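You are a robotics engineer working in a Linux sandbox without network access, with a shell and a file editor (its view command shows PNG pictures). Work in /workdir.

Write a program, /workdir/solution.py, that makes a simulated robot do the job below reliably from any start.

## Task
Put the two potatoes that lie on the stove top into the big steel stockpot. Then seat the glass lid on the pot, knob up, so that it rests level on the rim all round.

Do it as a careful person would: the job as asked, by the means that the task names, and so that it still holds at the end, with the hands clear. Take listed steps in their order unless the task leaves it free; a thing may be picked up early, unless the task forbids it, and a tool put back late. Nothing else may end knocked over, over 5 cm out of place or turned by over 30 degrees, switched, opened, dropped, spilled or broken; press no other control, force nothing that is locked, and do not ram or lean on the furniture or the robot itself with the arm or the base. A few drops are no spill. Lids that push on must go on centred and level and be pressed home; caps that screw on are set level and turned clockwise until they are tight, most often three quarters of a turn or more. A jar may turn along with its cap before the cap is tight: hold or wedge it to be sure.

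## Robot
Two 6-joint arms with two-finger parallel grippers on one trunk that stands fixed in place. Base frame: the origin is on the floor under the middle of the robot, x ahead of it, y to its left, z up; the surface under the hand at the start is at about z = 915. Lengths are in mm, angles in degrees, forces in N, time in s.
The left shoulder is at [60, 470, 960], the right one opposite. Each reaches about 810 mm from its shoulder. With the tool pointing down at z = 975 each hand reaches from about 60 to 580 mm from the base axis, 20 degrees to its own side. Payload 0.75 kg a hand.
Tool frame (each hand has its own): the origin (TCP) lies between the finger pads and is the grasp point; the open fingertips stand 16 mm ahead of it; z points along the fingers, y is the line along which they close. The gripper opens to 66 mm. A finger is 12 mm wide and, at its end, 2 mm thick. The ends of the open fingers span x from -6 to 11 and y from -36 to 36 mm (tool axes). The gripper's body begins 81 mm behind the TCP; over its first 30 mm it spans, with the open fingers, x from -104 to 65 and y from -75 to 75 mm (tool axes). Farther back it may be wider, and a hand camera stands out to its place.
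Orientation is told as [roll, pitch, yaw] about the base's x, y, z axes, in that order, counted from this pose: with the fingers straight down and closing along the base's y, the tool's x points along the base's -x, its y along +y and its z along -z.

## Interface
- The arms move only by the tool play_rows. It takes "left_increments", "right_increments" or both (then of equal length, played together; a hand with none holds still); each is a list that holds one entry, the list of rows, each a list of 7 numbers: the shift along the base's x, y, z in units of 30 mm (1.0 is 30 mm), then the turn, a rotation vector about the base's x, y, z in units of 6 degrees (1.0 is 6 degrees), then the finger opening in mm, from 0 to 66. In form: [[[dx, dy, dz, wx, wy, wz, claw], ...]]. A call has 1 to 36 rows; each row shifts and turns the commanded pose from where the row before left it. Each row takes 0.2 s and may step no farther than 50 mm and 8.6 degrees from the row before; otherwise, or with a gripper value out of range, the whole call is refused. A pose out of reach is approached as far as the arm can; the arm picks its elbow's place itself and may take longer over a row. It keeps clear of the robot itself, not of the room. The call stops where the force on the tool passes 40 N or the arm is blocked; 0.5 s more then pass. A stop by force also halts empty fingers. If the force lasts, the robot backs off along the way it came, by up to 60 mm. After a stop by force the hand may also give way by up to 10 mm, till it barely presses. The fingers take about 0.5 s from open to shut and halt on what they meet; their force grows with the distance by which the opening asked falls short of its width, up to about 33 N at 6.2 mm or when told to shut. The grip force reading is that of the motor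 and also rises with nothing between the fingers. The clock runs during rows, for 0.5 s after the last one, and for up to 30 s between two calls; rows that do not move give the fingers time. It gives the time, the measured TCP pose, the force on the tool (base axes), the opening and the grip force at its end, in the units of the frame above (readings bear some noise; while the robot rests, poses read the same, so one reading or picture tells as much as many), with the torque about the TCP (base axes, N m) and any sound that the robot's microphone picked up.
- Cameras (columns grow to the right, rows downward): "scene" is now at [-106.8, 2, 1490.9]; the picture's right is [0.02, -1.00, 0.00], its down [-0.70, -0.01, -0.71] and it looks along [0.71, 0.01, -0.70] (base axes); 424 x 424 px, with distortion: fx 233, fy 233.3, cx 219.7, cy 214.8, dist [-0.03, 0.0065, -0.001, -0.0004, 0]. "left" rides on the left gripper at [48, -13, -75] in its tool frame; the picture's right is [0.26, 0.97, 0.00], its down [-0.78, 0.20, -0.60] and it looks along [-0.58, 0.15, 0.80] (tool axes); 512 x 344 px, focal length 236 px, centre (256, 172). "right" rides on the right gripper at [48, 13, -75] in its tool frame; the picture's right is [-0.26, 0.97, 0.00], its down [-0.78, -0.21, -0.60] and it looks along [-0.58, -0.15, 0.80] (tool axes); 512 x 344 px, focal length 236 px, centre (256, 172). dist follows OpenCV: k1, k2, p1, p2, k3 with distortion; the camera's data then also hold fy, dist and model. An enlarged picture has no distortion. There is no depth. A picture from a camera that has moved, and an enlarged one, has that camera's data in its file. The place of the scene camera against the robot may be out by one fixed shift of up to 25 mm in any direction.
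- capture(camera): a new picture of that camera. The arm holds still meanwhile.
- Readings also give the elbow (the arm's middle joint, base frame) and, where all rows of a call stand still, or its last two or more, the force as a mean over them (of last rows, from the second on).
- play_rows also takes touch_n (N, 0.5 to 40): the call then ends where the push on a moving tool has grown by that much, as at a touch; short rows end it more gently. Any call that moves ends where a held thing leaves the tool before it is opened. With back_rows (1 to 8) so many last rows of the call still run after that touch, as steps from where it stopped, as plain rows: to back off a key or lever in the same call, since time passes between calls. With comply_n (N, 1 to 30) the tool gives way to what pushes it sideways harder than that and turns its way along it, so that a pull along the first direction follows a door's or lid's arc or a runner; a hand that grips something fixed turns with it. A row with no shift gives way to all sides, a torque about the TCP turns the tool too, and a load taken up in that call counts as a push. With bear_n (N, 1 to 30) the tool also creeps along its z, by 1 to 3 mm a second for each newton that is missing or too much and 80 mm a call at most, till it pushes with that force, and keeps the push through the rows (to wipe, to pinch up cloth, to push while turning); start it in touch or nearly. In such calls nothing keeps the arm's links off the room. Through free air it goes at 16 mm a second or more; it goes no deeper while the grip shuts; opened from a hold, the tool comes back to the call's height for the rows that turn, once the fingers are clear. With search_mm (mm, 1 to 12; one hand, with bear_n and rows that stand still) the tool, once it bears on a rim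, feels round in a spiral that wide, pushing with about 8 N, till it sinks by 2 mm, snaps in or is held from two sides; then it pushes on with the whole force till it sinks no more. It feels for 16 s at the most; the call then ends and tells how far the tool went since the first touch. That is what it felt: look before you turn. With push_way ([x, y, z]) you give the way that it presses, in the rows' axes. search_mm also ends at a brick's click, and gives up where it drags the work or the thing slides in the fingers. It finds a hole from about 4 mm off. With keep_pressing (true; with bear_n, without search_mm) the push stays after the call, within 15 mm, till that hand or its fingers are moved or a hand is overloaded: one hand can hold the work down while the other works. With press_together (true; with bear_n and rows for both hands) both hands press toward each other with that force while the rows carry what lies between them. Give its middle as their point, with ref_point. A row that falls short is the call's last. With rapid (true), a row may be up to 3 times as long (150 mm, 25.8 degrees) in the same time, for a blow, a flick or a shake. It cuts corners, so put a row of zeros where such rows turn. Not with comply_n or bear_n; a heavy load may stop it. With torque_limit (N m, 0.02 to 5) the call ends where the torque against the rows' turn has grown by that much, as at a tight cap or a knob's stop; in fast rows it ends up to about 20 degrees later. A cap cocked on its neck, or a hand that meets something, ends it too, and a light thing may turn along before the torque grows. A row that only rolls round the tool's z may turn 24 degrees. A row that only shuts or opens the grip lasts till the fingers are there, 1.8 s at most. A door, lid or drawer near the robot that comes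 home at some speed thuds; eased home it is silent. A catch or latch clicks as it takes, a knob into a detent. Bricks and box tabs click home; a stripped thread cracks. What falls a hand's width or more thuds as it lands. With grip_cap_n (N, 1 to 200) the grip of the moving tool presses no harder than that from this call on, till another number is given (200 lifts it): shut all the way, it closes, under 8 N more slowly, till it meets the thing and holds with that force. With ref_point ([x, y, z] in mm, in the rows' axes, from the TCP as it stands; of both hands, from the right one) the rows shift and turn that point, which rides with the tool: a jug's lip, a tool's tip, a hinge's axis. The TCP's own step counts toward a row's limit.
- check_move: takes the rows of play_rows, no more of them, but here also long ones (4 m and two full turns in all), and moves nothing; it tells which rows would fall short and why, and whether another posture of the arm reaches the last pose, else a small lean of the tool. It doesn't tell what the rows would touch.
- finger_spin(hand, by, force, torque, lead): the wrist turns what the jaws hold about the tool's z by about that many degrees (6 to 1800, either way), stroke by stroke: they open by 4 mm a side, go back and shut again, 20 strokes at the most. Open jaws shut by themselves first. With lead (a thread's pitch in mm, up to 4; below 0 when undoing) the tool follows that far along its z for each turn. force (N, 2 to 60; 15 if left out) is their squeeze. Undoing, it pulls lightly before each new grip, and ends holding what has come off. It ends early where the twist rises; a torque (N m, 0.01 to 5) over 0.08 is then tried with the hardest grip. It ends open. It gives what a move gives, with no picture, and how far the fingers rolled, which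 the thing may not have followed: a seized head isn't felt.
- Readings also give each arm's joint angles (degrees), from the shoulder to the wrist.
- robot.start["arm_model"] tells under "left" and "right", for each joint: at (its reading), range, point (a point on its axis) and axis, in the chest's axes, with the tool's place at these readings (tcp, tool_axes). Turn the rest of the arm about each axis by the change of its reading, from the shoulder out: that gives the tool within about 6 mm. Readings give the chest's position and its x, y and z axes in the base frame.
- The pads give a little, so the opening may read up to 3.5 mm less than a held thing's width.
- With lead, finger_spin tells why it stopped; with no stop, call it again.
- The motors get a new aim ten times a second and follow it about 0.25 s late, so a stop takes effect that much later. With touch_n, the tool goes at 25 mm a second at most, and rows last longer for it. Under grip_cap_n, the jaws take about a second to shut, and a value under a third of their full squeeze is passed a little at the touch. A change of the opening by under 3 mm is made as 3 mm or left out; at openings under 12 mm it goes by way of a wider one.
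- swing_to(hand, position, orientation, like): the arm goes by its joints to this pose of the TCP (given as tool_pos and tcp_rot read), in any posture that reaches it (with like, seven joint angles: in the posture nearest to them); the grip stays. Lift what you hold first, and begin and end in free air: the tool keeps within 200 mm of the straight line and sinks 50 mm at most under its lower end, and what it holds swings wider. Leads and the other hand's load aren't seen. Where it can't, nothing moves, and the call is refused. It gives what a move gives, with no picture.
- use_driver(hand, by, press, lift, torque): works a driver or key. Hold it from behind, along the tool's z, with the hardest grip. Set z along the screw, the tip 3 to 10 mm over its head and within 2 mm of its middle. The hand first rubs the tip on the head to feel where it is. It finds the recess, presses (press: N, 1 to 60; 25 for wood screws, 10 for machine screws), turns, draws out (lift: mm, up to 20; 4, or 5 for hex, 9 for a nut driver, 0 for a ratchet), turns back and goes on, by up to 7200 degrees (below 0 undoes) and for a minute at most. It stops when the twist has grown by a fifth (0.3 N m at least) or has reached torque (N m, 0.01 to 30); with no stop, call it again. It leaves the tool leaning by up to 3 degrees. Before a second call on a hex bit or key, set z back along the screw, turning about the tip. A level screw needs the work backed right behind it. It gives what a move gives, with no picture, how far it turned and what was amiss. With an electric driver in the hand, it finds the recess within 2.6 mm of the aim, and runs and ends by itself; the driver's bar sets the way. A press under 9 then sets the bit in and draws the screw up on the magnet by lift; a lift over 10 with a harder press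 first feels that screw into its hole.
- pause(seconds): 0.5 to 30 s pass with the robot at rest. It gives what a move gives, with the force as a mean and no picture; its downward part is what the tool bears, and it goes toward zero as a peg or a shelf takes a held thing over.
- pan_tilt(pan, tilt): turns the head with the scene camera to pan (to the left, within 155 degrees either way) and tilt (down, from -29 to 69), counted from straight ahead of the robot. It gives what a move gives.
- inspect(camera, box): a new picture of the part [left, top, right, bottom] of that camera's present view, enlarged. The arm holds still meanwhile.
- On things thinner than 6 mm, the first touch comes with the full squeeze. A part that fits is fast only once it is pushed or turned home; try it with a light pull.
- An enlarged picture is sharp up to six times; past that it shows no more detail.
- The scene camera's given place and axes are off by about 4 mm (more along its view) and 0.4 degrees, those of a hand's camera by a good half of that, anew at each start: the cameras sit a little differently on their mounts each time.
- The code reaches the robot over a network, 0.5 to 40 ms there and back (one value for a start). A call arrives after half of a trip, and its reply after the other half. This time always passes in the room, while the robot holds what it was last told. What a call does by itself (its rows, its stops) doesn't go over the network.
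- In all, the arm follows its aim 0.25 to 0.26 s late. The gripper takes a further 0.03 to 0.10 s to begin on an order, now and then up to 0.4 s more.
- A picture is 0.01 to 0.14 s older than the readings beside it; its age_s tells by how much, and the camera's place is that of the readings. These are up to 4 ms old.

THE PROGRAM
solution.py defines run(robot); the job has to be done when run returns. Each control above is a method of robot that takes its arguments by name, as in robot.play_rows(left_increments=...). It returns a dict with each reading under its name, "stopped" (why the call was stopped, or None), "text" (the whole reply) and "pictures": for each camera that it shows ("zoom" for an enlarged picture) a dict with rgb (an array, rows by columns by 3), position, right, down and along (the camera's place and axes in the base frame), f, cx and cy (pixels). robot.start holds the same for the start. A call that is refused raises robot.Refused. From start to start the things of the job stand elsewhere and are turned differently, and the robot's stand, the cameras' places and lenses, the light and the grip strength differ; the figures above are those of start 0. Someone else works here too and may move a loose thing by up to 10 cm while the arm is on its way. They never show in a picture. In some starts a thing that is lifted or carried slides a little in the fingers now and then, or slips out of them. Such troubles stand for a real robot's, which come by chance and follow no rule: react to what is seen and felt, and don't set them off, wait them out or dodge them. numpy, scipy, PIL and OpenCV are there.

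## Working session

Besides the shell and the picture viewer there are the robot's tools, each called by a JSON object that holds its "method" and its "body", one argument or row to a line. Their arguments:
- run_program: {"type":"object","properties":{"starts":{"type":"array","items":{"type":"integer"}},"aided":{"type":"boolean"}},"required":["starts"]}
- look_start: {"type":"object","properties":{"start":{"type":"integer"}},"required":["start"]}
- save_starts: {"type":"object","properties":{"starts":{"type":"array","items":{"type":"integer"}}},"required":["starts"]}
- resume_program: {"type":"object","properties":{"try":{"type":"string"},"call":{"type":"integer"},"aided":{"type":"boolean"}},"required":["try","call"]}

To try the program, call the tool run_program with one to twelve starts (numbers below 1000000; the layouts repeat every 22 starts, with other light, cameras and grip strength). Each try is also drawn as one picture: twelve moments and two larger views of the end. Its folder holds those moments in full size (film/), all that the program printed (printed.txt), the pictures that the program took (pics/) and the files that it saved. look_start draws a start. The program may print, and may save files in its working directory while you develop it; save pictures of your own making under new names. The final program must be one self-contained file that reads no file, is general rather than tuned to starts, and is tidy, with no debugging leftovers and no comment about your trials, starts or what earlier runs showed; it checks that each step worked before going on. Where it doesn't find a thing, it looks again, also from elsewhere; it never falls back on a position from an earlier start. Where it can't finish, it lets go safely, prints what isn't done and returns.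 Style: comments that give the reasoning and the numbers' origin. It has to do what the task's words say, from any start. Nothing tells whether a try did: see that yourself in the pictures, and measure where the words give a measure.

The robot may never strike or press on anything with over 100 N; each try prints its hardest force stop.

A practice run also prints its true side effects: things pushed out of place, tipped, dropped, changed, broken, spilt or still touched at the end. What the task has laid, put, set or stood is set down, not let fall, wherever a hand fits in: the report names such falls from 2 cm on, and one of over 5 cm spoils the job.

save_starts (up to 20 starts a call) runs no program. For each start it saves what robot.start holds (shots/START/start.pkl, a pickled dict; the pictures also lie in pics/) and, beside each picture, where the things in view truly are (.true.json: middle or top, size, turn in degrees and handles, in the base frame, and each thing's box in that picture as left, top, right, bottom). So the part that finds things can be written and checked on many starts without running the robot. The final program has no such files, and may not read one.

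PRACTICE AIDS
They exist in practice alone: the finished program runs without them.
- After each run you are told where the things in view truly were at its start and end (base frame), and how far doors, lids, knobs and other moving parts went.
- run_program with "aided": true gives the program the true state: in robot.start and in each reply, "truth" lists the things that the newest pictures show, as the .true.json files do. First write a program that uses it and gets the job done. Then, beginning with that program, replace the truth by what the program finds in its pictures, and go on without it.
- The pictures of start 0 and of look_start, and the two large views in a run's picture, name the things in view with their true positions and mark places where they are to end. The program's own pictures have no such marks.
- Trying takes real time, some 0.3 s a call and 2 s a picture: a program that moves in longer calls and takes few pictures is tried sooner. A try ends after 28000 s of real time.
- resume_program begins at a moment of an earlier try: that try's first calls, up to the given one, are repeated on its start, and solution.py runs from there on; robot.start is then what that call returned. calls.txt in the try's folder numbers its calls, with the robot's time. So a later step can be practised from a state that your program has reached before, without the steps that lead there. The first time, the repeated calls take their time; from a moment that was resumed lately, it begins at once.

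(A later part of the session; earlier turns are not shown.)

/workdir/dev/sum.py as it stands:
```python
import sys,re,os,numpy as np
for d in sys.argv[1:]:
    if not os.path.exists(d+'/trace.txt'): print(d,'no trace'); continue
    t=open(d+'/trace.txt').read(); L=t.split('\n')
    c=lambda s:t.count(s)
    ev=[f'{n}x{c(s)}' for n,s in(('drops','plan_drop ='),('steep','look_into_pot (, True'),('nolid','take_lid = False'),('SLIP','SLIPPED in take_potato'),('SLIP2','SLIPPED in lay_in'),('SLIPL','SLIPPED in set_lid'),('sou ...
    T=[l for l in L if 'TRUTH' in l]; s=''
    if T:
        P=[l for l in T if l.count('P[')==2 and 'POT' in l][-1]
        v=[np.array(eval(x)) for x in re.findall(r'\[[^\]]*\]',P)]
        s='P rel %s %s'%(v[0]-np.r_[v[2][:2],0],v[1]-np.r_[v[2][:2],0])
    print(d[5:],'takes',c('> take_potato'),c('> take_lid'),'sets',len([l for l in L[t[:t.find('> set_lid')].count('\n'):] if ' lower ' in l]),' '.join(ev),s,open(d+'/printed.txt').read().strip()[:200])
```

{"method": "run_program", "body": {
  "starts": [7116,7117,7118,7119,7120,7121,7122,7123,7124,7125,7126,7127],
  "aided": true
}}

```text
start 7116: the program ran to its end; ended at 182 s after 166 calls; force stops 0; side effects: none; picture: runs/048_start7116/film.png
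truly, at the start (base frame, mm): potato middle [617.0, -269.0, 936.0], turned 39.0 degrees; stockpot middle [536.0, -45.0, 978.0], turned -173.0 degrees; potato middle [501.0, -295.0, 939.0], turned 83.0 degrees; stockpot lid middle [627.0, 261.0, 940.0], turned 89.0 degrees; oven mitt middle [630.0, -465.0, 943.0]
truly, at the end (base frame, mm): stockpot middle [536.0, -45.0, 978.0], turned -173.0 degrees; stockpot lid middle [535.0, -44.0, 1065.0], turned 62.0 degrees; oven mitt middle [630.0, -465.0, 943.0]
truly, parts that move: vent fan button slides from 0 (shut) to 3 (open) mm: -0 at the start, -0 to -0 on the way, -0 at the end; cooktop light button slides from 0 (shut) to 3 (open) mm: -0 at the start, -0 to -0 on the way, -0 at the end; microwave stop button slides from 0 (shut) to 3 (open) mm: -0 at the start, -0 to -0 on the way, -0 at the end; microwave start button slides from 0 (shut) to 3 (open) mm: -0 at the start, -0 to -0 on the way, -0 at the end; oven knob turns from 0 (shut) to 300 (open) degrees: 0 at the start, 0 to 0 on the way, 0 at the end; oven door turns from 0 (shut) to 88 (open) degrees: -0 at the start, -0 to -0 on the way, -0 at the end; front right burner knob turns from 0 (shut) to 270 (open) degrees: 0 at the start, 0 to 0 on the way, 0 at the end; back right burner knob turns from 0 (shut) to 270 (open) degrees: 0 at the start, 0 to 0 on the way, 0 at the end

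start 7117: the program ran to its end; ended at 169 s after 156 calls; force stops 1, the hardest at 40 N; side effects: none; picture: runs/048_start7117/film.png
truly, at the start (base frame, mm): potato middle [545.0, -308.0, 936.0], turned 162.0 degrees; stockpot middle [500.0, -37.0, 978.0], turned 90.0 degrees; potato middle [418.0, -244.0, 939.0], turned -25.0 degrees; stockpot lid middle [480.0, 203.0, 940.0], turned 0.0 degrees; oven mitt middle [530.0, -515.0, 943.0]; vent fan button middle [587.0, -365.0, 1432.0], slid to -0.0 (shut 0.0, open 3.0); cooktop light button middle [587.0, -303.0, 1432.0], slid to -0.0 (shut 0.0, open 3.0); utensil unit top drawer middle [550.0, 529.0, 805.0], slid to 0.0 (shut 0.0, open 400.0)
truly, at the end (base frame, mm): stockpot middle [501.0, -37.0, 978.0], turned 90.0 degrees; stockpot lid middle [500.0, -38.0, 1065.0], turned -28.0 degrees; oven mitt middle [530.0, -515.0, 943.0]; vent fan button middle [587.0, -365.0, 1432.0], slid to -0.0 (shut 0.0, open 3.0); cooktop light button middle [587.0, -303.0, 1432.0], slid to -0.0 (shut 0.0, open 3.0)
truly, parts that move: vent fan button slides from 0 (shut) to 3 (open) mm: -0 at the start, -0 to -0 on the way, -0 at the end; cooktop light button slides from 0 (shut) to 3 (open) mm: -0 at the start, -0 to -0 on the way, -0 at the end; utensil unit top drawer slides from 0 (shut) to 400 (open) mm: 0 at the start, 0 to 0 on the way, 0 at the end; microwave start button slides from 0 (shut) to 3 (open) mm: -0 at the start, -0 to -0 on the way, -0 at the end; microwave stop button slides from 0 (shut) to 3 (open) mm: -0 at the start, -0 to -0 on the way, -0 at the end; oven door turns from 0 (shut) to 88 (open) degrees: -0 at the start, -0 to -0 on the way, -0 at the end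; oven knob turns from 0 (shut) to 300 (open) degrees: 0 at the start, 0 to 0 on the way, 0 at the end; back left burner knob turns from 0 (shut) to 270 (open) degrees: 0 at the start, 0 to 0 on the way, 0 at the end

start 7118: the program ran to its end; ended at 175 s after 161 calls; force stops 0; side effects: none; picture: runs/048_start7118/film.png
truly, at the start (base frame, mm): potato middle [489.0, -255.0, 936.0], turned -79.0 degrees; stockpot middle [530.0, -30.0, 978.0], turned 90.0 degrees; potato middle [344.0, -206.0, 939.0], turned -67.0 degrees; stockpot lid middle [443.0, 263.0, 940.0], turned 82.0 degrees; oven mitt middle [480.0, -465.0, 943.0]; vent fan button middle [537.0, -315.0, 1432.0], slid to -0.0 (shut 0.0, open 3.0); utensil unit top drawer middle [500.0, 579.0, 805.0], slid to 0.0 (shut 0.0, open 400.0); cooktop light button middle [537.0, -253.0, 1432.0], slid to -0.0 (shut 0.0, open 3.0); microwave stop button middle [537.0, -315.0, 1497.0], slid to -0.0 (shut 0.0, open 3.0)
truly, at the end (base frame, mm): stockpot middle [532.0, -30.0, 978.0], turned 90.0 degrees; stockpot lid middle [530.0, -30.0, 1065.0], turned 59.0 degrees; oven mitt middle [480.0, -465.0, 943.0]; vent fan button middle [537.0, -315.0, 1432.0], slid to -0.0 (shut 0.0, open 3.0); cooktop light button middle [537.0, -253.0, 1432.0], slid to -0.0 (shut 0.0, open 3.0); microwave stop button middle [537.0, -315.0, 1497.0], slid to -0.0 (shut 0.0, open 3.0)
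truly, parts that move: vent fan button slides from 0 (shut) to 3 (open) mm: -0 at the start, -0 to -0 on the way, -0 at the end; utensil unit top drawer slides from 0 (shut) to 400 (open) mm: 0 at the start, 0 to 0 on the way, 0 at the end; cooktop light button slides from 0 (shut) to 3 (open) mm: -0 at the start, -0 to -0 on the way, -0 at the end; microwave stop button slides from 0 (shut) to 3 (open) mm: -0 at the start, -0 to -0 on the way, -0 at the end; microwave start button slides from 0 (shut) to 3 (open) mm: -0 at the start, -0 to -0 on the way, -0 at the end; oven door turns from 0 (shut) to 88 (open) degrees: -0 at the start, -0 to -0 on the way, -0 at the end; oven knob turns from 0 (shut) to 300 (open) degrees: 0 at the start, 0 to 0 on the way, 0 at the end; back right burner knob turns from 0 (shut) to 270 (open) degrees: 0 at the start, 0 to 0 on the way, 0 at the end

start 7119: the program ran to its end; ended at 178 s after 164 calls; force stops 0; side effects: none; picture: runs/048_start7119/film.png
truly, at the start (base frame, mm): potato middle [600.0, -278.0, 936.0], turned -2.0 degrees; stockpot middle [543.0, -80.0, 978.0], turned 90.0 degrees; potato middle [544.0, -363.0, 939.0], turned -3.0 degrees; stockpot lid middle [591.0, 220.0, 940.0], turned -162.0 degrees; oven mitt middle [530.0, -515.0, 943.0]; vent fan button middle [587.0, -365.0, 1432.0], slid to -0.0 (shut 0.0, open 3.0); cooktop light button middle [587.0, -303.0, 1432.0], slid to -0.0 (shut 0.0, open 3.0); utensil unit top drawer middle [550.0, 529.0, 805.0], slid to 0.0 (shut 0.0, open 400.0)
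truly, at the end (base frame, mm): stockpot middle [543.0, -79.0, 978.0], turned 90.0 degrees; stockpot lid middle [541.0, -78.0, 1065.0], turned 170.0 degrees; oven mitt middle [530.0, -515.0, 943.0]; vent fan button middle [587.0, -365.0, 1432.0], slid to -0.0 (shut 0.0, open 3.0); cooktop light button middle [587.0, -303.0, 1432.0], slid to -0.0 (shut 0.0, open 3.0)
truly, parts that move: vent fan button slides from 0 (shut) to 3 (open) mm: -0 at the start, -0 to -0 on the way, -0 at the end; cooktop light button slides from 0 (shut) to 3 (open) mm: -0 at the start, -0 to -0 on the way, -0 at the end; utensil unit top drawer slides from 0 (shut) to 400 (open) mm: 0 at the start, 0 to 0 on the way, 0 at the end; front right burner knob turns from 0 (shut) to 270 (open) degrees: 0 at the start, 0 to 0 on the way, 0 at the end; back right burner knob turns from 0 (shut) to 270 (open) degrees: 0 at the start, 0 to 0 on the way, 0 at the end; microwave stop button slides from 0 (shut) to 3 (open) mm: -0 at the start, -0 to -0 on the way, -0 at the end; microwave start button slides from 0 (shut) to 3 (open) mm: -0 at the start, -0 to -0 on the way, -0 at the end; oven knob turns from 0 (shut) to 300 (open) degrees: 0 at the start, 0 to 0 on the way, 0 at the end

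start 7120: the program ran to its end; ended at 168 s after 153 calls; force stops 0; side effects: none; picture: runs/048_start7120/film.png
truly, at the start (base frame, mm): potato middle [638.0, -278.0, 936.0], turned -2.0 degrees; stockpot middle [540.0, -87.0, 978.0], turned 171.0 degrees; potato middle [462.0, -287.0, 939.0], turned 108.0 degrees; stockpot lid middle [595.0, 202.0, 940.0], turned -173.0 degrees; oven mitt middle [530.0, -515.0, 943.0]; vent fan button middle [587.0, -365.0, 1432.0], slid to -0.0 (shut 0.0, open 3.0); cooktop light button middle [587.0, -303.0, 1432.0], slid to -0.0 (shut 0.0, open 3.0); utensil unit top drawer middle [550.0, 529.0, 805.0], slid to 0.0 (shut 0.0, open 400.0)
truly, at the end (base frame, mm): stockpot middle [542.0, -81.0, 978.0], turned 170.0 degrees; stockpot lid middle [541.0, -79.0, 1065.0], turned 159.0 degrees; oven mitt middle [530.0, -515.0, 943.0]; vent fan button middle [587.0, -365.0, 1432.0], slid to -0.0 (shut 0.0, open 3.0); cooktop light button middle [587.0, -303.0, 1432.0], slid to -0.0 (shut 0.0, open 3.0)
truly, parts that move: vent fan button slides from 0 (shut) to 3 (open) mm: -0 at the start, -0 to -0 on the way, -0 at the end; cooktop light button slides from 0 (shut) to 3 (open) mm: -0 at the start, -0 to -0 on the way, -0 at the end; utensil unit top drawer slides from 0 (shut) to 400 (open) mm: 0 at the start, 0 to 0 on the way, 0 at the end; microwave start button slides from 0 (shut) to 3 (open) mm: -0 at the start, -0 to -0 on the way, -0 at the end; microwave stop button slides from 0 (shut) to 3 (open) mm: -0 at the start, -0 to -0 on the way, -0 at the end; back right burner knob turns from 0 (shut) to 270 (open) degrees: 0 at the start, 0 to 0 on the way, 0 at the end; front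 right burner knob turns from 0 (shut) to 270 (open) degrees: 0 at the start, 0 to 0 on the way, 0 at the end; oven knob turns from 0 (shut) to 300 (open) degrees: 0 at the start, 0 to 0 on the way, 0 at the end

start 7121: the program ran to its end; ended at 142 s after 132 calls; force stops 0; side effects: none; picture: runs/048_start7121/film.png
truly, at the start (base frame, mm): potato middle [619.0, -228.0, 936.0], turned -2.0 degrees; stockpot middle [447.0, -29.0, 978.0], turned 159.0 degrees; potato middle [423.0, -272.0, 939.0], turned 59.0 degrees; stockpot lid middle [525.0, 279.0, 940.0], turned 93.0 degrees; oven mitt middle [480.0, -465.0, 943.0]; vent fan button middle [537.0, -315.0, 1432.0], slid to -0.0 (shut 0.0, open 3.0); utensil unit top drawer middle [500.0, 579.0, 805.0], slid to 0.0 (shut 0.0, open 400.0); cooktop light button middle [537.0, -253.0, 1432.0], slid to -0.0 (shut 0.0, open 3.0)
truly, at the end (base frame, mm): stockpot middle [447.0, -29.0, 978.0], turned 159.0 degrees; stockpot lid middle [447.0, -31.0, 1065.0], turned 62.0 degrees; oven mitt middle [480.0, -465.0, 943.0]; vent fan button middle [537.0, -315.0, 1432.0], slid to -0.0 (shut 0.0, open 3.0); cooktop light button middle [537.0, -253.0, 1432.0], slid to -0.0 (shut 0.0, open 3.0)
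truly, parts that move: vent fan button slides from 0 (shut) to 3 (open) mm: -0 at the start, -0 to -0 on the way, -0 at the end; utensil unit top drawer slides from 0 (shut) to 400 (open) mm: 0 at the start, 0 to 0 on the way, 0 at the end; cooktop light button slides from 0 (shut) to 3 (open) mm: -0 at the start, -0 to -0 on the way, -0 at the end; front right burner knob turns from 0 (shut) to 270 (open) degrees: 0 at the start, 0 to 0 on the way, 0 at the end; back right burner knob turns from 0 (shut) to 270 (open) degrees: 0 at the start, 0 to 0 on the way, 0 at the end; oven knob turns from 0 (shut) to 300 (open) degrees: 0 at the start, 0 to 0 on the way, 0 at the end; back left burner knob turns from 0 (shut) to 270 (open) degrees: 0 at the start, 0 to 0 on the way, 0 at the end; oven door turns from 0 (shut) to 88 (open) degrees: -0 at the start, -0 to -0 on the way, -0 at the end

start 7122: the program ran to its end; ended at 191 s after 179 calls; force stops 0; side effects: none; picture: runs/048_start7122/film.png
truly, at the start (base frame, mm): potato middle [593.0, -261.0, 936.0], turned 65.0 degrees; stockpot middle [541.0, -30.0, 978.0], turned 90.0 degrees; potato middle [382.0, -158.0, 939.0], turned -179.0 degrees; stockpot lid middle [521.0, 210.0, 940.0], turned 0.0 degrees; oven mitt middle [530.0, -465.0, 943.0]; vent fan button middle [587.0, -315.0, 1432.0], slid to -0.0 (shut 0.0, open 3.0); utensil unit top drawer middle [550.0, 579.0, 805.0], slid to 0.0 (shut 0.0, open 400.0)
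truly, at the end (base frame, mm): stockpot middle [542.0, -30.0, 978.0], turned 90.0 degrees; stockpot lid middle [543.0, -30.0, 1065.0], turned -19.0 degrees; oven mitt middle [530.0, -465.0, 943.0]; vent fan button middle [587.0, -315.0, 1432.0], slid to -0.0 (shut 0.0, open 3.0)
truly, parts that move: vent fan button slides from 0 (shut) to 3 (open) mm: -0 at the start, -0 to -0 on the way, -0 at the end; utensil unit top drawer slides from 0 (shut) to 400 (open) mm: 0 at the start, 0 to 0 on the way, 0 at the end; cooktop light button slides from 0 (shut) to 3 (open) mm: -0 at the start, -0 to -0 on the way, -0 at the end; oven door turns from 0 (shut) to 88 (open) degrees: -0 at the start, -0 to -0 on the way, -0 at the end; oven knob turns from 0 (shut) to 300 (open) degrees: 0 at the start, 0 to 0 on the way, 0 at the end; back right burner knob turns from 0 (shut) to 270 (open) degrees: 0 at the start, 0 to 0 on the way, 0 at the end; back left burner knob turns from 0 (shut) to 270 (open) degrees: 0 at the start, 0 to 0 on the way, 0 at the end; front right burner knob turns from 0 (shut) to 270 (open) degrees: 0 at the start, 0 to 0 on the way, 0 at the end

start 7123: the program ran to its end; ended at 127 s after 122 calls; force stops 0; side effects: none; picture: runs/048_start7123/film.png
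truly, at the start (base frame, mm): potato middle [427.0, -257.0, 936.0], turned -118.0 degrees; stockpot middle [391.0, -10.0, 978.0], turned 176.0 degrees; potato middle [311.0, -265.0, 939.0], turned -102.0 degrees; stockpot lid middle [454.0, 243.0, 940.0], turned 3.0 degrees; oven mitt middle [480.0, -465.0, 943.0]; vent fan button middle [537.0, -315.0, 1432.0], slid to -0.0 (shut 0.0, open 3.0); utensil unit top drawer middle [500.0, 579.0, 805.0], slid to 0.0 (shut 0.0, open 400.0); cooktop light button middle [537.0, -253.0, 1432.0], slid to -0.0 (shut 0.0, open 3.0); microwave stop button middle [537.0, -315.0, 1497.0], slid to -0.0 (shut 0.0, open 3.0)
truly, at the end (base frame, mm): stockpot middle [391.0, -9.0, 978.0], turned 176.0 degrees; stockpot lid middle [390.0, -8.0, 1065.0], turned -21.0 degrees; oven mitt middle [480.0, -465.0, 943.0]; vent fan button middle [537.0, -315.0, 1432.0], slid to -0.0 (shut 0.0, open 3.0); cooktop light button middle [537.0, -253.0, 1432.0], slid to -0.0 (shut 0.0, open 3.0); microwave stop button middle [537.0, -315.0, 1497.0], slid to -0.0 (shut 0.0, open 3.0)
truly, parts that move: vent fan button slides from 0 (shut) to 3 (open) mm: -0 at the start, -0 to -0 on the way, -0 at the end; utensil unit top drawer slides from 0 (shut) to 400 (open) mm: 0 at the start, 0 to 0 on the way, 0 at the end; cooktop light button slides from 0 (shut) to 3 (open) mm: -0 at the start, -0 to -0 on the way, -0 at the end; microwave stop button slides from 0 (shut) to 3 (open) mm: -0 at the start, -0 to -0 on the way, -0 at the end; microwave start button slides from 0 (shut) to 3 (open) mm: -0 at the start, -0 to -0 on the way, -0 at the end; oven door turns from 0 (shut) to 88 (open) degrees: -0 at the start, -0 to -0 on the way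, -0 at the end; oven knob turns from 0 (shut) to 300 (open) degrees: 0 at the start, 0 to 0 on the way, 0 at the end; back right burner knob turns from 0 (shut) to 270 (open) degrees: 0 at the start, 0 to 0 on the way, 0 at the end

start 7124: the program ran to its end; ended at 131 s after 112 calls; force stops 0; side effects: none; picture: runs/048_start7124/film.png
truly, at the start (base frame, mm): potato middle [581.0, -278.0, 936.0], turned -2.0 degrees; stockpot middle [438.0, -46.0, 978.0], turned 7.0 degrees; potato middle [399.0, -325.0, 939.0], turned -94.0 degrees; stockpot lid middle [479.0, 223.0, 940.0], turned -78.0 degrees; oven mitt middle [480.0, -515.0, 943.0]; vent fan button middle [537.0, -365.0, 1432.0], slid to -0.0 (shut 0.0, open 3.0); cooktop light button middle [537.0, -303.0, 1432.0], slid to -0.0 (shut 0.0, open 3.0); utensil unit top drawer middle [500.0, 529.0, 805.0], slid to 0.0 (shut 0.0, open 400.0); microwave stop button middle [537.0, -365.0, 1497.0], slid to -0.0 (shut 0.0, open 3.0); microwave start button middle [537.0, -303.0, 1497.0], slid to -0.0 (shut 0.0, open 3.0)
truly, at the end (base frame, mm): stockpot middle [439.0, -46.0, 978.0], turned 7.0 degrees; stockpot lid middle [439.0, -46.0, 1065.0], turned -101.0 degrees; oven mitt middle [480.0, -515.0, 943.0]; vent fan button middle [537.0, -365.0, 1432.0], slid to -0.0 (shut 0.0, open 3.0); cooktop light button middle [537.0, -303.0, 1432.0], slid to -0.0 (shut 0.0, open 3.0); microwave stop button middle [537.0, -365.0, 1497.0], slid to -0.0 (shut 0.0, open 3.0); microwave start button middle [537.0, -303.0, 1497.0], slid to -0.0 (shut 0.0, open 3.0); utensil unit top drawer middle [500.0, 529.0, 805.0], slid to 0.0 (shut 0.0, open 400.0)
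truly, parts that move: vent fan button slides from 0 (shut) to 3 (open) mm: -0 at the start, -0 to -0 on the way, -0 at the end; cooktop light button slides from 0 (shut) to 3 (open) mm: -0 at the start, -0 to -0 on the way, -0 at the end; utensil unit top drawer slides from 0 (shut) to 400 (open) mm: 0 at the start, 0 to 0 on the way, 0 at the end; microwave stop button slides from 0 (shut) to 3 (open) mm: -0 at the start, -0 to -0 on the way, -0 at the end; microwave start button slides from 0 (shut) to 3 (open) mm: -0 at the start, -0 to -0 on the way, -0 at the end; front right burner knob turns from 0 (shut) to 270 (open) degrees: 0 at the start, 0 to 0 on the way, 0 at the end; back right burner knob turns from 0 (shut) to 270 (open) degrees: 0 at the start, 0 to 0 on the way, 0 at the end; oven knob turns from 0 (shut) to 300 (open) degrees: 0 at the start, 0 to 0 on the way, 0 at the end

start 7125: the program ran to its end; ended at 165 s after 150 calls; force stops 0; side effects: none; picture: runs/048_start7125/film.png
truly, at the start (base frame, mm): potato middle [498.0, -355.0, 936.0], turned 1.0 degrees; stockpot middle [450.0, -63.0, 978.0], turned 90.0 degrees; potato middle [340.0, -328.0, 939.0], turned -61.0 degrees; stockpot lid middle [430.0, 177.0, 940.0], turned 0.0 degrees; oven mitt middle [480.0, -565.0, 943.0]; vent fan button middle [537.0, -415.0, 1432.0], slid to -0.0 (shut 0.0, open 3.0); cooktop light button middle [537.0, -353.0, 1432.0], slid to -0.0 (shut 0.0, open 3.0); utensil unit top drawer middle [500.0, 479.0, 805.0], slid to 0.0 (shut 0.0, open 400.0); microwave stop button middle [537.0, -415.0, 1497.0], slid to -0.0 (shut 0.0, open 3.0); microwave start button middle [537.0, -353.0, 1497.0], slid to -0.0 (shut 0.0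, open 3.0); sandwich bags box middle [680.0, 640.0, 985.0], turned -70.0 degrees
truly, at the end (base frame, mm): stockpot middle [450.0, -63.0, 978.0], turned 90.0 degrees; stockpot lid middle [450.0, -63.0, 1065.0], turned -17.0 degrees; oven mitt middle [480.0, -565.0, 943.0]; vent fan button middle [537.0, -415.0, 1432.0], slid to -0.0 (shut 0.0, open 3.0); cooktop light button middle [537.0, -353.0, 1432.0], slid to -0.0 (shut 0.0, open 3.0); microwave stop button middle [537.0, -415.0, 1497.0], slid to -0.0 (shut 0.0, open 3.0); microwave start button middle [537.0, -353.0, 1497.0], slid to -0.0 (shut 0.0, open 3.0); utensil unit top drawer middle [500.0, 479.0, 805.0], slid to 0.0 (shut 0.0, open 400.0)
truly, parts that move: vent fan button slides from 0 (shut) to 3 (open) mm: -0 at the start, -0 to -0 on the way, -0 at the end; cooktop light button slides from 0 (shut) to 3 (open) mm: -0 at the start, -0 to -0 on the way, -0 at the end; utensil unit top drawer slides from 0 (shut) to 400 (open) mm: 0 at the start, 0 to 0 on the way, 0 at the end; microwave stop button slides from 0 (shut) to 3 (open) mm: -0 at the start, -0 to -0 on the way, -0 at the end; microwave start button slides from 0 (shut) to 3 (open) mm: -0 at the start, -0 to -0 on the way, -0 at the end; oven door turns from 0 (shut) to 88 (open) degrees: -0 at the start, -0 to -0 on the way, -0 at the end; oven knob turns from 0 (shut) to 300 (open) degrees: 0 at the start, 0 to 0 on the way, 0 at the end; back left burner knob turns from 0 (shut) to 270 (open) degrees: 0 at the start, 0 to 0 on the way, 0 at the end

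start 7126: the program ran to its end; ended at 139 s after 125 calls; force stops 0; side effects: none; picture: runs/048_start7126/film.png
truly, at the start (base frame, mm): potato middle [547.0, -339.0, 936.0], turned 149.0 degrees; stockpot middle [367.0, -80.0, 978.0], turned 90.0 degrees; potato middle [345.0, -346.0, 939.0], turned 3.0 degrees; stockpot lid middle [393.0, 219.0, 940.0], turned 164.0 degrees; cooktop light button middle [537.0, -303.0, 1432.0], slid to -0.0 (shut 0.0, open 3.0); vent fan button middle [537.0, -365.0, 1432.0], slid to -0.0 (shut 0.0, open 3.0); microwave start button middle [537.0, -303.0, 1497.0], slid to -0.0 (shut 0.0, open 3.0); microwave stop button middle [537.0, -365.0, 1497.0], slid to -0.0 (shut 0.0, open 3.0); utensil unit top drawer middle [500.0, 529.0, 805.0], slid to 0.0 (shut 0.0, open 400.0); microwave timer dial middle [530.0, -334.0, 1577.0], turned to 0.0 degrees (shut 0.0, open 240.0); oven mitt middle [480.0, -515.0, 943.0]
truly, at the end (base frame, mm): stockpot middle [367.0, -80.0, 978.0], turned 90.0 degrees; stockpot lid middle [368.0, -80.0, 1065.0], turned 141.0 degrees; oven mitt middle [480.0, -515.0, 943.0]; vent fan button middle [537.0, -365.0, 1432.0], slid to -0.0 (shut 0.0, open 3.0); cooktop light button middle [537.0, -303.0, 1432.0], slid to -0.0 (shut 0.0, open 3.0); microwave stop button middle [537.0, -365.0, 1497.0], slid to -0.0 (shut 0.0, open 3.0); microwave start button middle [537.0, -303.0, 1497.0], slid to -0.0 (shut 0.0, open 3.0)
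truly, parts that move: cooktop light button slides from 0 (shut) to 3 (open) mm: -0 at the start, -0 to -0 on the way, -0 at the end; vent fan button slides from 0 (shut) to 3 (open) mm: -0 at the start, -0 to -0 on the way, -0 at the end; microwave start button slides from 0 (shut) to 3 (open) mm: -0 at the start, -0 to -0 on the way, -0 at the end; microwave stop button slides from 0 (shut) to 3 (open) mm: -0 at the start, -0 to -0 on the way, -0 at the end; utensil unit top drawer slides from 0 (shut) to 400 (open) mm: 0 at the start, 0 to 0 on the way, 0 at the end; microwave timer dial turns from 0 (shut) to 240 (open) degrees: 0 at the start, 0 to 0 on the way, 0 at the end; front right burner knob turns from 0 (shut) to 270 (open) degrees: 0 at the start, 0 to 0 on the way, 0 at the end; oven knob turns from 0 (shut) to 300 (open) degrees: 0 at the start, 0 to 0 on the way, 0 at the end

start 7127: the program ran to its end; ended at 163 s after 143 calls; force stops 0; side effects: none; picture: runs/048_start7127/film.png
truly, at the start (base frame, mm): stockpot middle [416.0, -30.0, 978.0], turned 90.0 degrees; potato middle [464.0, -266.0, 939.0], turned 132.0 degrees; stockpot lid middle [397.0, 242.0, 940.0], turned -178.0 degrees; oven mitt middle [530.0, -465.0, 943.0]; vent fan button middle [587.0, -315.0, 1432.0], slid to -0.0 (shut 0.0, open 3.0); utensil unit top drawer middle [550.0, 579.0, 805.0], slid to 0.0 (shut 0.0, open 400.0)
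truly, at the end (base frame, mm): stockpot middle [416.0, -30.0, 978.0], turned 90.0 degrees; stockpot lid middle [417.0, -30.0, 1065.0], turned 157.0 degrees; oven mitt middle [530.0, -465.0, 943.0]; vent fan button middle [587.0, -315.0, 1432.0], slid to -0.0 (shut 0.0, open 3.0)
truly, parts that move: vent fan button slides from 0 (shut) to 3 (open) mm: -0 at the start, -0 to -0 on the way, -0 at the end; utensil unit top drawer slides from 0 (shut) to 400 (open) mm: 0 at the start, 0 to 0 on the way, 0 at the end; cooktop light button slides from 0 (shut) to 3 (open) mm: -0 at the start, -0 to -0 on the way, -0 at the end; front right burner knob turns from 0 (shut) to 270 (open) degrees: 0 at the start, 0 to 0 on the way, 0 at the end; back right burner knob turns from 0 (shut) to 270 (open) degrees: 0 at the start, 0 to 0 on the way, 0 at the end; oven knob turns from 0 (shut) to 300 (open) degrees: 0 at the start, 0 to 0 on the way, 0 at the end; oven door turns from 0 (shut) to 88 (open) degrees: -0 at the start, -0 to -0 on the way, -0 at the end
```

```bash
cd /workdir; ls; wc -l src/*.py; cat dev/build.sh; python dev/sum.py runs/048* | tail -60
```

```text
dev
pics
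runs
shots
solution.py
src
start0
  170 src/a_geometry.py
  370 src/b_vision.py
  219 src/c_plan.py
  190 src/d_motion.py
  485 src/e_task.py
 1434 total
#!/bin/bash
# build.sh [dev]  -> solution.py
cd /workdir; cat src/a_geometry.py src/b_vision.py src/c_plan.py src/d_motion.py src/e_task.py > solution.py
[ "$1" = dev ] && cat dev/logtail.py >> solution.py
[ -n "$2" ] && cat $2 >> solution.py
python -c "exec(open('solution.py').read())" && wc -l solution.py
048_start7116 takes 2 2 sets 3 dropsx2 P rel [  7  64 944] [ 65 -11 940] 
048_start7117 takes 2 2 sets 2 dropsx2 stopx1 P rel [  0  55 944] [ 58   7 947] 
048_start7118 takes 2 2 sets 3 dropsx2 P rel [ 60  11 944] [ -3  58 941] 
048_start7119 takes 3 2 sets 2 dropsx2 P rel [  0  59 944] [ 71  -1 942] 
048_start7120 takes 2 2 sets 2 dropsx2 P rel [ 57  -5 944] [ 23  58 940] 
048_start7121 takes 2 1 sets 2 dropsx2 P rel [-15  58 946] [ 50  17 941] 
048_start7122 takes 2 2 sets 2 dropsx2 P rel [ 63   9 944] [  5  64 941] 
048_start7123 takes 2 1 sets 2 dropsx2 P rel [ 57  10 944] [ -4  55 941] 
048_start7124 takes 2 1 sets 1 dropsx2 P rel [ 59  -4 945] [ 12  48 940] 
048_start7125 takes 2 2 sets 3 dropsx2 P rel [ 57  10 945] [  1  57 941] 
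048_start7126 takes 2 1 sets 2 dropsx2 P rel [ 59  -7 944] [ -5  47 941] 
048_start7127 takes 2 2 sets 1 dropsx2 SLIPLx1 stopx1 P rel [ 61  -3 945] [  2  34 940] 
```

```bash
cd /workdir; cat src/e_task.py
```

```text
# ------------------------------------------------------------------- the job
# How far off-centre the lid may lie: as aimed for, and at the most. It is 8 mm wider
# than the opening all round, and its place is measured to 2 mm.
SEATED, COVERING = 3.0, 5.5
# Openings that tell a good grip: a potato is 53 to 58 mm wide, the knob's disc 41, and
# the pads give by up to 3.5 mm.
POTATO_GRIP, KNOB_GRIP = (44, 63), (33, 46)
ATTEMPTS = 14               # grasps for each step: things may slip or be moved several times


def nearest(things, point):
    return min(things, key=lambda thing: flat_distance(thing.centre, point), default=None)


def lookout(hand, point, short, lean=24):
    """A pose so many mm short of the point, from where the hand camera sees it. For reach
    the tool leans outward; where so much lean won't do, it stays farther back."""
    pose = np.r_[point - short * heading(azimuth(hand, point)), 0, 0, 0]
    pose[2] = CARRY_Z + 15
    while span_of(hand, pose) > REACH - 10:
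        if pose[3] < lean:
            pose[3] += 2
        else:
            pose[:3] -= 5 * heading(azimuth(hand, pose))
    return pose


class Job:
    def __init__(self, robot):
        self.robot = robot
        self.arms = {hand: Arm(robot, hand) for hand in ("right", "left")}
        self.shift = np.zeros(3)    # what the head camera's given place is out by
        self.pot = None
        self.pot_marks = None       # the pot's outline below the rim, as the head sees it
        self.inside = []            # potatoes in the pot
        self.outside = []           # potatoes on the stove
        self.missed = []            # places at which a hand has looked for a potato in vain
        self.way_back = None        # poses over and at the place of what is held
        self.to_do = ["put the potatoes into the pot", "seat the lid"]

    # Looking ------------------------------------------------------------------
    def head(self):
        return View(self.robot.start["pictures"]["scene"], self.shift)

    def zoom(self, point, half):
        """An enlarged head picture of so many mm round the point."""
        head = self.head()
        extent = np.array(head.rgb.shape[1::-1])
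        size = extent * min(2 * half / head.grain(point) / extent[0], 1)
        corner = np.clip(head.project(point) - size / 2, 0, extent - size)
        box = [int(value) for value in (*corner, *(corner + size))]
        return View(self.robot.inspect(camera="scene", box=box)["pictures"]["zoom"], self.shift)

    def views(self):
        """Ever new views of the stove: by the head, then by the hands, which first look
        where the pot hides the stove from the head."""
        middle = np.array([500.0, -20.0, POTATO_Z])
        yield self.zoom(middle, 520)
        hidden = middle if self.pot is None else self.pot.centre + 170 * heading(0.0)
        for hand, point in (("right", hidden), ("left", hidden), ("right", middle + [40, -300, 0]),
                            ("left", middle + [40, 280, 0]), ("right", middle - [130, 120, 0])):
            arm = self.arms[hand]
            arm.reach(lookout(hand, point, 130), 15, step=30)
            view = arm.look()
            arm.park()
            yield view
        yield self.zoom(middle, 700)

    def align(self, error):
        """Shift the head camera, and all that it has found, to agree with a hand."""
        shift = error * [1, 1, 0]
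        self.shift += shift
        for thing in (self.pot, *self.inside, *self.outside):
            thing.centre = thing.centre + shift

    def move_pot(self, centre, yaw):
        """Take note of where the pot is; what is in it has gone along."""
        for potato in self.inside:
            potato.centre = potato.centre + centre - self.pot.centre
        self.pot = Pot(centre, yaw)

    def find_pot(self):
        for view in self.views():
            for guess in likely_places(view, ring(103.3, 0.0), RIM, 3):
                view = self.zoom(guess - 30 * UP, 180)
                pot, score = fit_pot(view, guess)
                if score < 0.45:
                    continue
                # The pot's known height tells how much too high or low the camera is given.
                rise = (RIM - pot.centre[2]) * UP if self.pot is None else 0.0
                self.shift += rise
                view.eye += rise
                guess = view.on_level(view.project(pot.centre + rise), RIM)
                centre, _ = fit_level(view, pot_outline(view.eye - guess, pot.yaw), guess, 6)
                self.move_pot(centre, pot.yaw)
                self.pot_marks = snapped(view, body_outline(view.eye - centre, pot.yaw), centre)
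                return
        raise Unfinished("the pot isn't to be seen")

    def follow_pot(self):
        """Note the pot's place anew, in case it has been pushed; its sides and handles show
        past the hand and the lid. False if they aren't found."""
        # Close by, only a good fit will do: a better one may lie farther off.
        for within, least in ((15, 0.53), (120, 0.38)):
            view = self.zoom(self.pot.centre - 20 * UP, 165 + within)
            place, twist, score = fit_pushed(view, self.pot_marks, self.pot.centre, within)
            if score > least:
                self.move_pot(place, self.pot.yaw + twist)
                self.pot_marks = turned(self.pot_marks, twist)
                return True
        return False

    def on_stove(self, view, least):
        """The potatoes that the view shows outside the pot. What a hand has failed to see
        three times is taken for something else, such as a bright plank of the counter."""
        places = stove_places(POTATO_Z, 6.0)
        places = places[np.linalg.norm((places - self.pot.centre)[:, :2], axis=1) > POT_R + 15]
        return [potato for potato in potatoes_in(view, places[view.shows(places)], least)
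                if not self.seen_through_rim(view, potato.centre) and self.misses(potato) < 3]

    def find_potatoes(self):
        for view in self.views():
            self.outside = self.on_stove(view, 0.5)
            if self.outside:
                return
        raise Unfinished("no other potato is to be seen")

    def misses(self, potato):
        return sum(flat_distance(potato.centre, place) < 30 for place in self.missed)

    def seen_through_rim(self, view, point):
        return flat_distance(view.on_level(view.project(point), RIM), self.pot.centre) < POT_R - 10

    def look_into_pot(self, steeply):
        """The potatoes on the pot's floor, as the right hand sees them. The near wall hides
        up to half of the floor, unless the hand is rolled round to look steeply down."""
        arm = self.arms["right"]
        pose = lookout(arm.hand, self.pot.centre, 110)
        if steeply:
            pose = lookout(arm.hand, self.pot.centre, 60, lean=60)
            pose[5] = -140
        arm.reach(pose, 8)
        floor = np.r_[self.pot.centre[:2], POT_FLOOR + POTATO[2]]
        return potatoes_in(arm.look(), disc(floor, POT_INNER_R - 15, 5.0), 0.45)

    def find_lid(self):
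        """The middle of the lid's underside, on the pot or on the stove."""
        lid = fit_lid(self.zoom(self.pot.centre, 210), self.pot.centre, 100)
        if lid is not None:
            return fit_level(self.zoom(lid, 150), lid_outline(self.head().eye - lid), lid, 6)[0]
        for view in self.views():
            for guess in likely_places(view, lid_outline(view.eye - [480, 100, TOP]), TOP, 4):
                lid = fit_lid(self.zoom(guess, 160), guess, 35)
                if lid is not None:
                    return lid
        raise Unfinished("the lid isn't to be seen")

    def held_lid(self, guess):
        """The middle of the underside of the gripped lid that rests near guess, and how well it fits."""
        view = self.zoom(guess, 165)
        return fit_level(view, band_outline(view.eye - guess), guess, 35)

    # The potatoes -------------------------------------------------------------
    def fill_pot(self):
        """Carry one potato after the other until two lie in the pot, finding all anew each time."""
        for _ in range(ATTEMPTS):
            self.find_pot()
            self.find_potatoes()
            arm, potato = self.choose_potato()
            by_rim = False      # has it slipped out where it may have fallen into the pot?
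            try:
                load = self.take_potato(arm, potato)
                if load is not None:
                    self.lay_in_pot(arm, load)
            except Slipped:
                by_rim = flat_distance(arm.point, self.pot.centre) < POT_R + 40
                arm.release()
            if arm is not self.arms["right"]:
                arm.park()
            seen = self.count_potatoes(min(len(self.inside) + by_rim, 2))
            self.arms["right"].park()
            # The wall or glare may hide a laid potato; it must then at least be gone from the stove.
            if seen == 2 or (len(self.inside) >= 2 and not self.on_stove(next(self.views()), 0.65)):
                return
        raise Unfinished("a potato won't be carried")

    def count_potatoes(self, expected):
        """How many of the expected potatoes show in the pot. The place of each is best
        known from where it was let go, unless it has rolled on."""
        seen = []
        for steeply in (False, True):
            if len(seen) < expected:
                seen = self.look_into_pot(steeply)[:expected]
        rolled = any(all(flat_distance(potato.centre, known.centre) > 32 for known in self.inside)
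                     for potato in seen)
        if len(seen) > len(self.inside) or (rolled and len(seen) == len(self.inside)):
            self.inside = seen
        return len(seen)

    def choose_potato(self):
        """The surest and then the nearest potato, and a hand that gets at it."""
        def order(potato):
            return self.misses(potato), potato.score < 0.6, flat_distance(potato.centre, SHOULDER["right"])

        for arm, potato in product(self.arms.values(), sorted(self.outside, key=order)):
            if self.plan_pick(arm, potato, potato):
                return arm, potato
        raise Unfinished("a potato lies where no hand gets at it")

    def plan_pick(self, arm, potato, seen):
        return plan_pick(arm.hand, seen, self.pot, [other for other in self.outside if other is not potato])

    def take_potato(self, arm, potato):
        """Pick the potato up. Gives its skin in tool axes, or None if it has to be sought anew."""
        over, grasp = self.plan_pick(arm, potato, potato)
        arm.reach(over, 5)

        def sight(view, near, radius, least=0.5, close=True):
            return nearest(potatoes_in(view, disc(near.centre, radius, 5.0), least, close), near.centre)

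        def by_head():
            return sight(self.zoom(potato.centre, 130), potato, 30, least=0.8, close=False)

        # Where head and hand differ, that is the head's error, provided that the head sees
        # all of the potato, and at the same place before and after the hand's picture.
        first, view, second = by_head(), arm.look(), by_head()
        steady = first and second and flat_distance(first.centre, second.centre) < 2.5
        if steady:
            potato.centre = second.centre
        seen = sight(view, potato, 45)
        if seen is None:        # glare may hide it: look from elsewhere, each time from farther off
            arm.reach(lookout(arm.hand, potato.centre, 60 * self.misses(potato)), 8)
            seen, steady = sight(arm.look(), potato, 45), False
        if seen is None or flat_distance(seen.centre, potato.centre) > 50:
            self.missed.append(potato.centre)
            return None
        if steady:
            self.align(seen.centre - potato.centre)
        plan = self.plan_pick(arm, potato, seen)
        if plan is None:
            return None
        over, grasp = plan
        arm.reach(over, 5)

        # The fingers open only 4 mm a side wider than the potato, so the aim is
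        # corrected on the way down, and again with the fingertips just over it.
        shares, drift = [0.5, 0.24, 0.0], np.zeros(3)
        for _ in range(6):
            share = shares[0]
            aim = grasp + share * (over - grasp)
            arm.reach(aim, 2, step=15 if share else 8, tries=4)
            before, seen = seen, sight(arm.look(), seen, 20)
            if seen is None or flat_distance(seen.centre, before.centre) > 22:
                break
            error = seen.centre - before.centre
            if steady and share:
                drift += error
            grasp = shifted(arm.hand, grasp, error)
            over = shifted(arm.hand, over, error * [1, 1, 0])
            if share == 0.5 or (share and np.linalg.norm(error[:2]) < 3.5):
                shares.pop(0)
            elif not share and np.linalg.norm(aim[:3] - arm.point) < 7:
                if arm.grip(*POTATO_GRIP):
                    self.way_back = over, grasp
                    if np.linalg.norm(drift[:2]) < 16:      # more is a push, not the arm's error
                        self.align(drift)
                    middle = (seen.centre - arm.point) @ arm.axes * [1, 0, 1]   # the fingers centre it
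                    load = middle + seen.skin() @ arm.axes
                    arm.reach(over, 6, step=15)
                    return load
                break
        arm.release()
        arm.reach(over, 10, step=15)
        return None

    def lay_in_pot(self, arm, load):
        """Lower the held potato to the pot's floor and let it go there."""
        hand, nudge, shunned, plan = arm.hand, np.zeros(3), list(self.inside), None
        for attempt in range(6):
            planned = self.pot.centre
            pot = Pot(planned + nudge, self.pot.yaw)
            better = plan_drop(hand, load, pot, shunned)
            plan = better or plan
            if plan is None:
                break
            high, low = plan
            arm.reach(high, 2.5, step=18)
            if not self.follow_pot():
                arm.park()
                self.find_pot()
            if flat_distance(self.pot.centre, planned) > 5:
                plan = None
                continue

            # The way ends a little under the floor, so that the potato meets it.
            end = low - np.r_[(placed(hand, low, load)[:, 2].min() - POT_FLOOR + 12) * UP, 0, 0, 0]
            way = [low + share * (high - low) for share in (0.75, 0.5, 0.25, 0.0)]
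            if not any(arm.lower(pose, within=12) for pose in way):
                arm.lower(end)
            held = placed(hand, arm.pose, load)
            # The arm reads its height some 8 mm amiss; a last resort allows for a short roll.
            laid = held[:, 2].min() - POT_FLOOR < (14 if better and attempt < 4 else 26)
            if laid:
                arm.release()
                self.inside.append(Potato.lying(held))
            elif self.inside and held[:, 2].min() < POT_FLOOR + 2 * POTATO[2] + 8:
                # It has met the other potato, which so reaches farther this way than thought.
                other = self.inside[0]
                shunned.append(Potato((other.centre + Potato.lying(held).centre) / 2, other.yaw))
            else:
                # It has met the rim, most likely where it was to pass nearest.
                points = np.vstack([arm_points(hand, arm.pose, 2 * POT_R), held])
                touch = points[np.argmin(pot_gap(points, pot, hollow=True))]
                nudge += 10 * unit((pot.centre - touch) * [1, 1, 0])
            for pose in (*way[::-1], high):
                if pose[2] > arm.point[2] + 10:
                    arm.reach(pose, 5, step=14, tries=2)
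            if laid:
                return
        self.put_back(arm)

    def put_back(self, arm):
        """Set what the hand holds down at the end of the way back."""
        over, place = self.way_back
        arm.reach(shifted(arm.hand, arm.pose, max(over[2] - arm.point[2], 0) * UP), 8, step=15)
        arm.reach(over, 8)
        arm.reach(place + np.r_[15 * UP, 0, 0, 0], 4, step=15)
        arm.lower(place - np.r_[8 * UP, 0, 0, 0])
        arm.release()
        arm.reach(backed_off(arm.hand, place, 60), 8, step=12)

    # The lid ------------------------------------------------------------------
    def seat_lid(self):
        """Set the lid on until, with the hands away, it shows level and centred on the rim.
        The pot is often beyond the hand that reaches the lid; the other then finishes."""
        finisher = None     # the arms' errors differ, so the hand that began to centre it goes on
        for attempt in range(ATTEMPTS):
            allowed = SEATED if attempt < ATTEMPTS / 2 else COVERING
            lid = self.find_lid()
            if lid[2] == TOP or not self.follow_pot():
                self.find_pot()
            if lid[2] == RIM and flat_distance(lid, self.pot.centre) <= allowed:
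                return
            plan = plan_lid(lid, self.pot, finisher)
            if plan is None:
                raise Unfinished("the lid lies where no hand gets at it")
            hand, lean, short = plan
            arm, finisher = self.arms[hand], None if short else hand
            try:
                if self.take_lid(arm, lid, lean):
                    self.set_lid(arm, lean, lid[2])
            except Slipped:
                arm.release()
            arm.park()
        raise Unfinished("the lid won't stay in the middle of the rim")

    def take_lid(self, arm, lid, lean):
        """Grip the knob. False if the lid has to be sought anew."""
        knob = lid + KNOB_UP * UP

        def pose(back):
            return backed_off(arm.hand, np.r_[knob, lean, 0, 0], back + 2)

        above = pose(KNOB_AHEAD)
        above[2] = max(above[2], CARRY_Z)
        arm.reach(above, 15, step=28)
        # How far from the knob to look, how widely to seek it, and the miss that will do to grip.
        for back, within, miss in ((KNOB_AHEAD, 45, 0), (40, 16, 0), (0, 10, 3), (0, 6, 4), (0, 6, 6)):
            arm.reach(pose(back), 2, step=12, tries=4)
            seen, score = fit_knob(arm.look(), knob, within)
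            if score < 0.55 or flat_distance(seen, knob) > within + 10:
                break
            knob = seen
            if np.linalg.norm(pose(0)[:3] - arm.point) < miss:
                if arm.grip(*KNOB_GRIP):
                    # Once held, the lid can't be on the move, so head and hand may be compared.
                    lid, score = self.held_lid(np.r_[knob[:2], lid[2]])
                    if score > 0.3:
                        self.align(knob - lid)
                    return True
                arm.release()
                break
        arm.reach(pose(KNOB_AHEAD), 8, step=14)
        return False

    def set_lid(self, arm, lean, level):
        """Carry the gripped lid from that level to the pot, as far as this hand reaches."""
        hand, pose = arm.hand, np.r_[arm.point, lean, 0, 0]
        over_lid = pose[2] - level
        rest, error = RIM + over_lid, np.zeros(3)      # where the TCP is when the lid rests
        self.way_back = np.r_[pose[:2], rest + LID_LIFT, pose[3:]], pose.copy()
        if level == TOP:
            # Its edge may lie under a handle, so it is drawn away before it is raised.
            pose[2] += 20
            arm.reach(pose, 6, step=10)
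            away = unit((pose[:3] - self.pot.centre) * [1, 1, 0])
            while pot_gap(np.r_[pose[:2], HANDLE_Z], self.pot, False) < LID_R + 20:
                pose[:3] += 5 * away
            arm.reach(pose, 6, step=10)
            self.way_back[0][:2] = pose[:2]

        for attempt in range(7):
            goal = lid_goal(hand, lean, self.pot)
            short = flat_distance(goal, self.pot.centre)
            if short > STABLE:
                return self.relay_lid(arm, lean, over_lid)
            if flat_distance(goal + error, arm.point) > 15:
                start, end = (np.r_[point[:2], rest + LID_LIFT, lean, 0, 0] for point in (arm.point, goal + error))
                # Tipped in the fingers by 10 degrees, the lid's edge hangs 20 mm low and would
                # catch the pot's wall. So it comes in from higher up, where reach allows.
                if flat_distance(start, end) > 2 * POT_R and span_of(hand, start) < EASY_REACH:
                    start[2] += 20
                for point in (start, end):
                    arm.reach(point, 8, step=15, tries=10)
            pose[:2] = (goal + error)[:2]
            planned = self.pot.centre
            if not self.follow_pot():
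                arm.reach(self.way_back[0], 8, step=15)
                self.find_pot()
            if flat_distance(self.pot.centre, planned) > 2:
                continue

            # Resting on the rim, the lid is level and at a known height, so that one
            # picture tells its place, however it may have slid in the fingers.
            pose[2] = rest + 9
            arm.reach(pose, 3 if short else 1.5, step=8)
            if not arm.lower(pose - np.r_[18 * UP, 0, 0, 0], step=6):
                rest -= 8
                continue
            rest = arm.point[2]
            lid, score = self.held_lid(goal)
            if score > 0.3:
                miss, off = flat_distance(lid, goal), flat_distance(lid, self.pot.centre)
                if off < STABLE + 4 and (miss < (12 if short else 2) or attempt >= 4):
                    arm.release()
                    arm.reach(backed_off(hand, np.r_[arm.point, lean, 0, 0], 70), 8, step=10, tries=3)
                    return
                error = (arm.point - lid) * [1, 1, 0]
            pose[:3] = arm.point + 9 * UP
            arm.move(pose, 8)
        self.put_back(arm)

    def relay_lid(self, arm, lean, over_lid):
        """Set the lid down on the stove where a new grip can bring it onto the pot."""
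        def suits(place):
            if strain(arm.hand, grip_poses(place, lean, (0, RIM + LID_LIFT - TOP))).max() > 0:
                return False
            plan = plan_lid(place, self.pot)
            return plan is not None and plan[2] <= STABLE - 4

        spot = free_spot(arm.point, LID_R, self.pot, suits)
        if spot is None:
            raise Unfinished("no hand reaches the pot with the lid")
        self.way_back = (np.r_[spot[:2], RIM + LID_LIFT + over_lid, lean, 0, 0],
                         np.r_[spot + over_lid * UP, lean, 0, 0])
        self.put_back(arm)

    # The whole ----------------------------------------------------------------
    def do(self):
        for arm in self.arms.values():
            arm.set_command(joints_of(arm.hand, PARK[arm.hand]))
        for step in (self.fill_pot, self.seat_lid):
            step()
            self.to_do.pop(0)

    def let_go(self):
        """Set down whatever is held and take the hands away."""
        for arm in self.arms.values():
            with suppress(Slipped, Unfinished):
                if arm.held is not None:
                    self.put_back(arm)
            with suppress(Unfinished):
                arm.release()
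                arm.park()


def run(robot):
    job = Job(robot)
    try:
        job.do()
    except (Unfinished, robot.Refused) as reason:
        print(f"Not done: {' and '.join(job.to_do)} ({reason}).")
        job.let_go()
```

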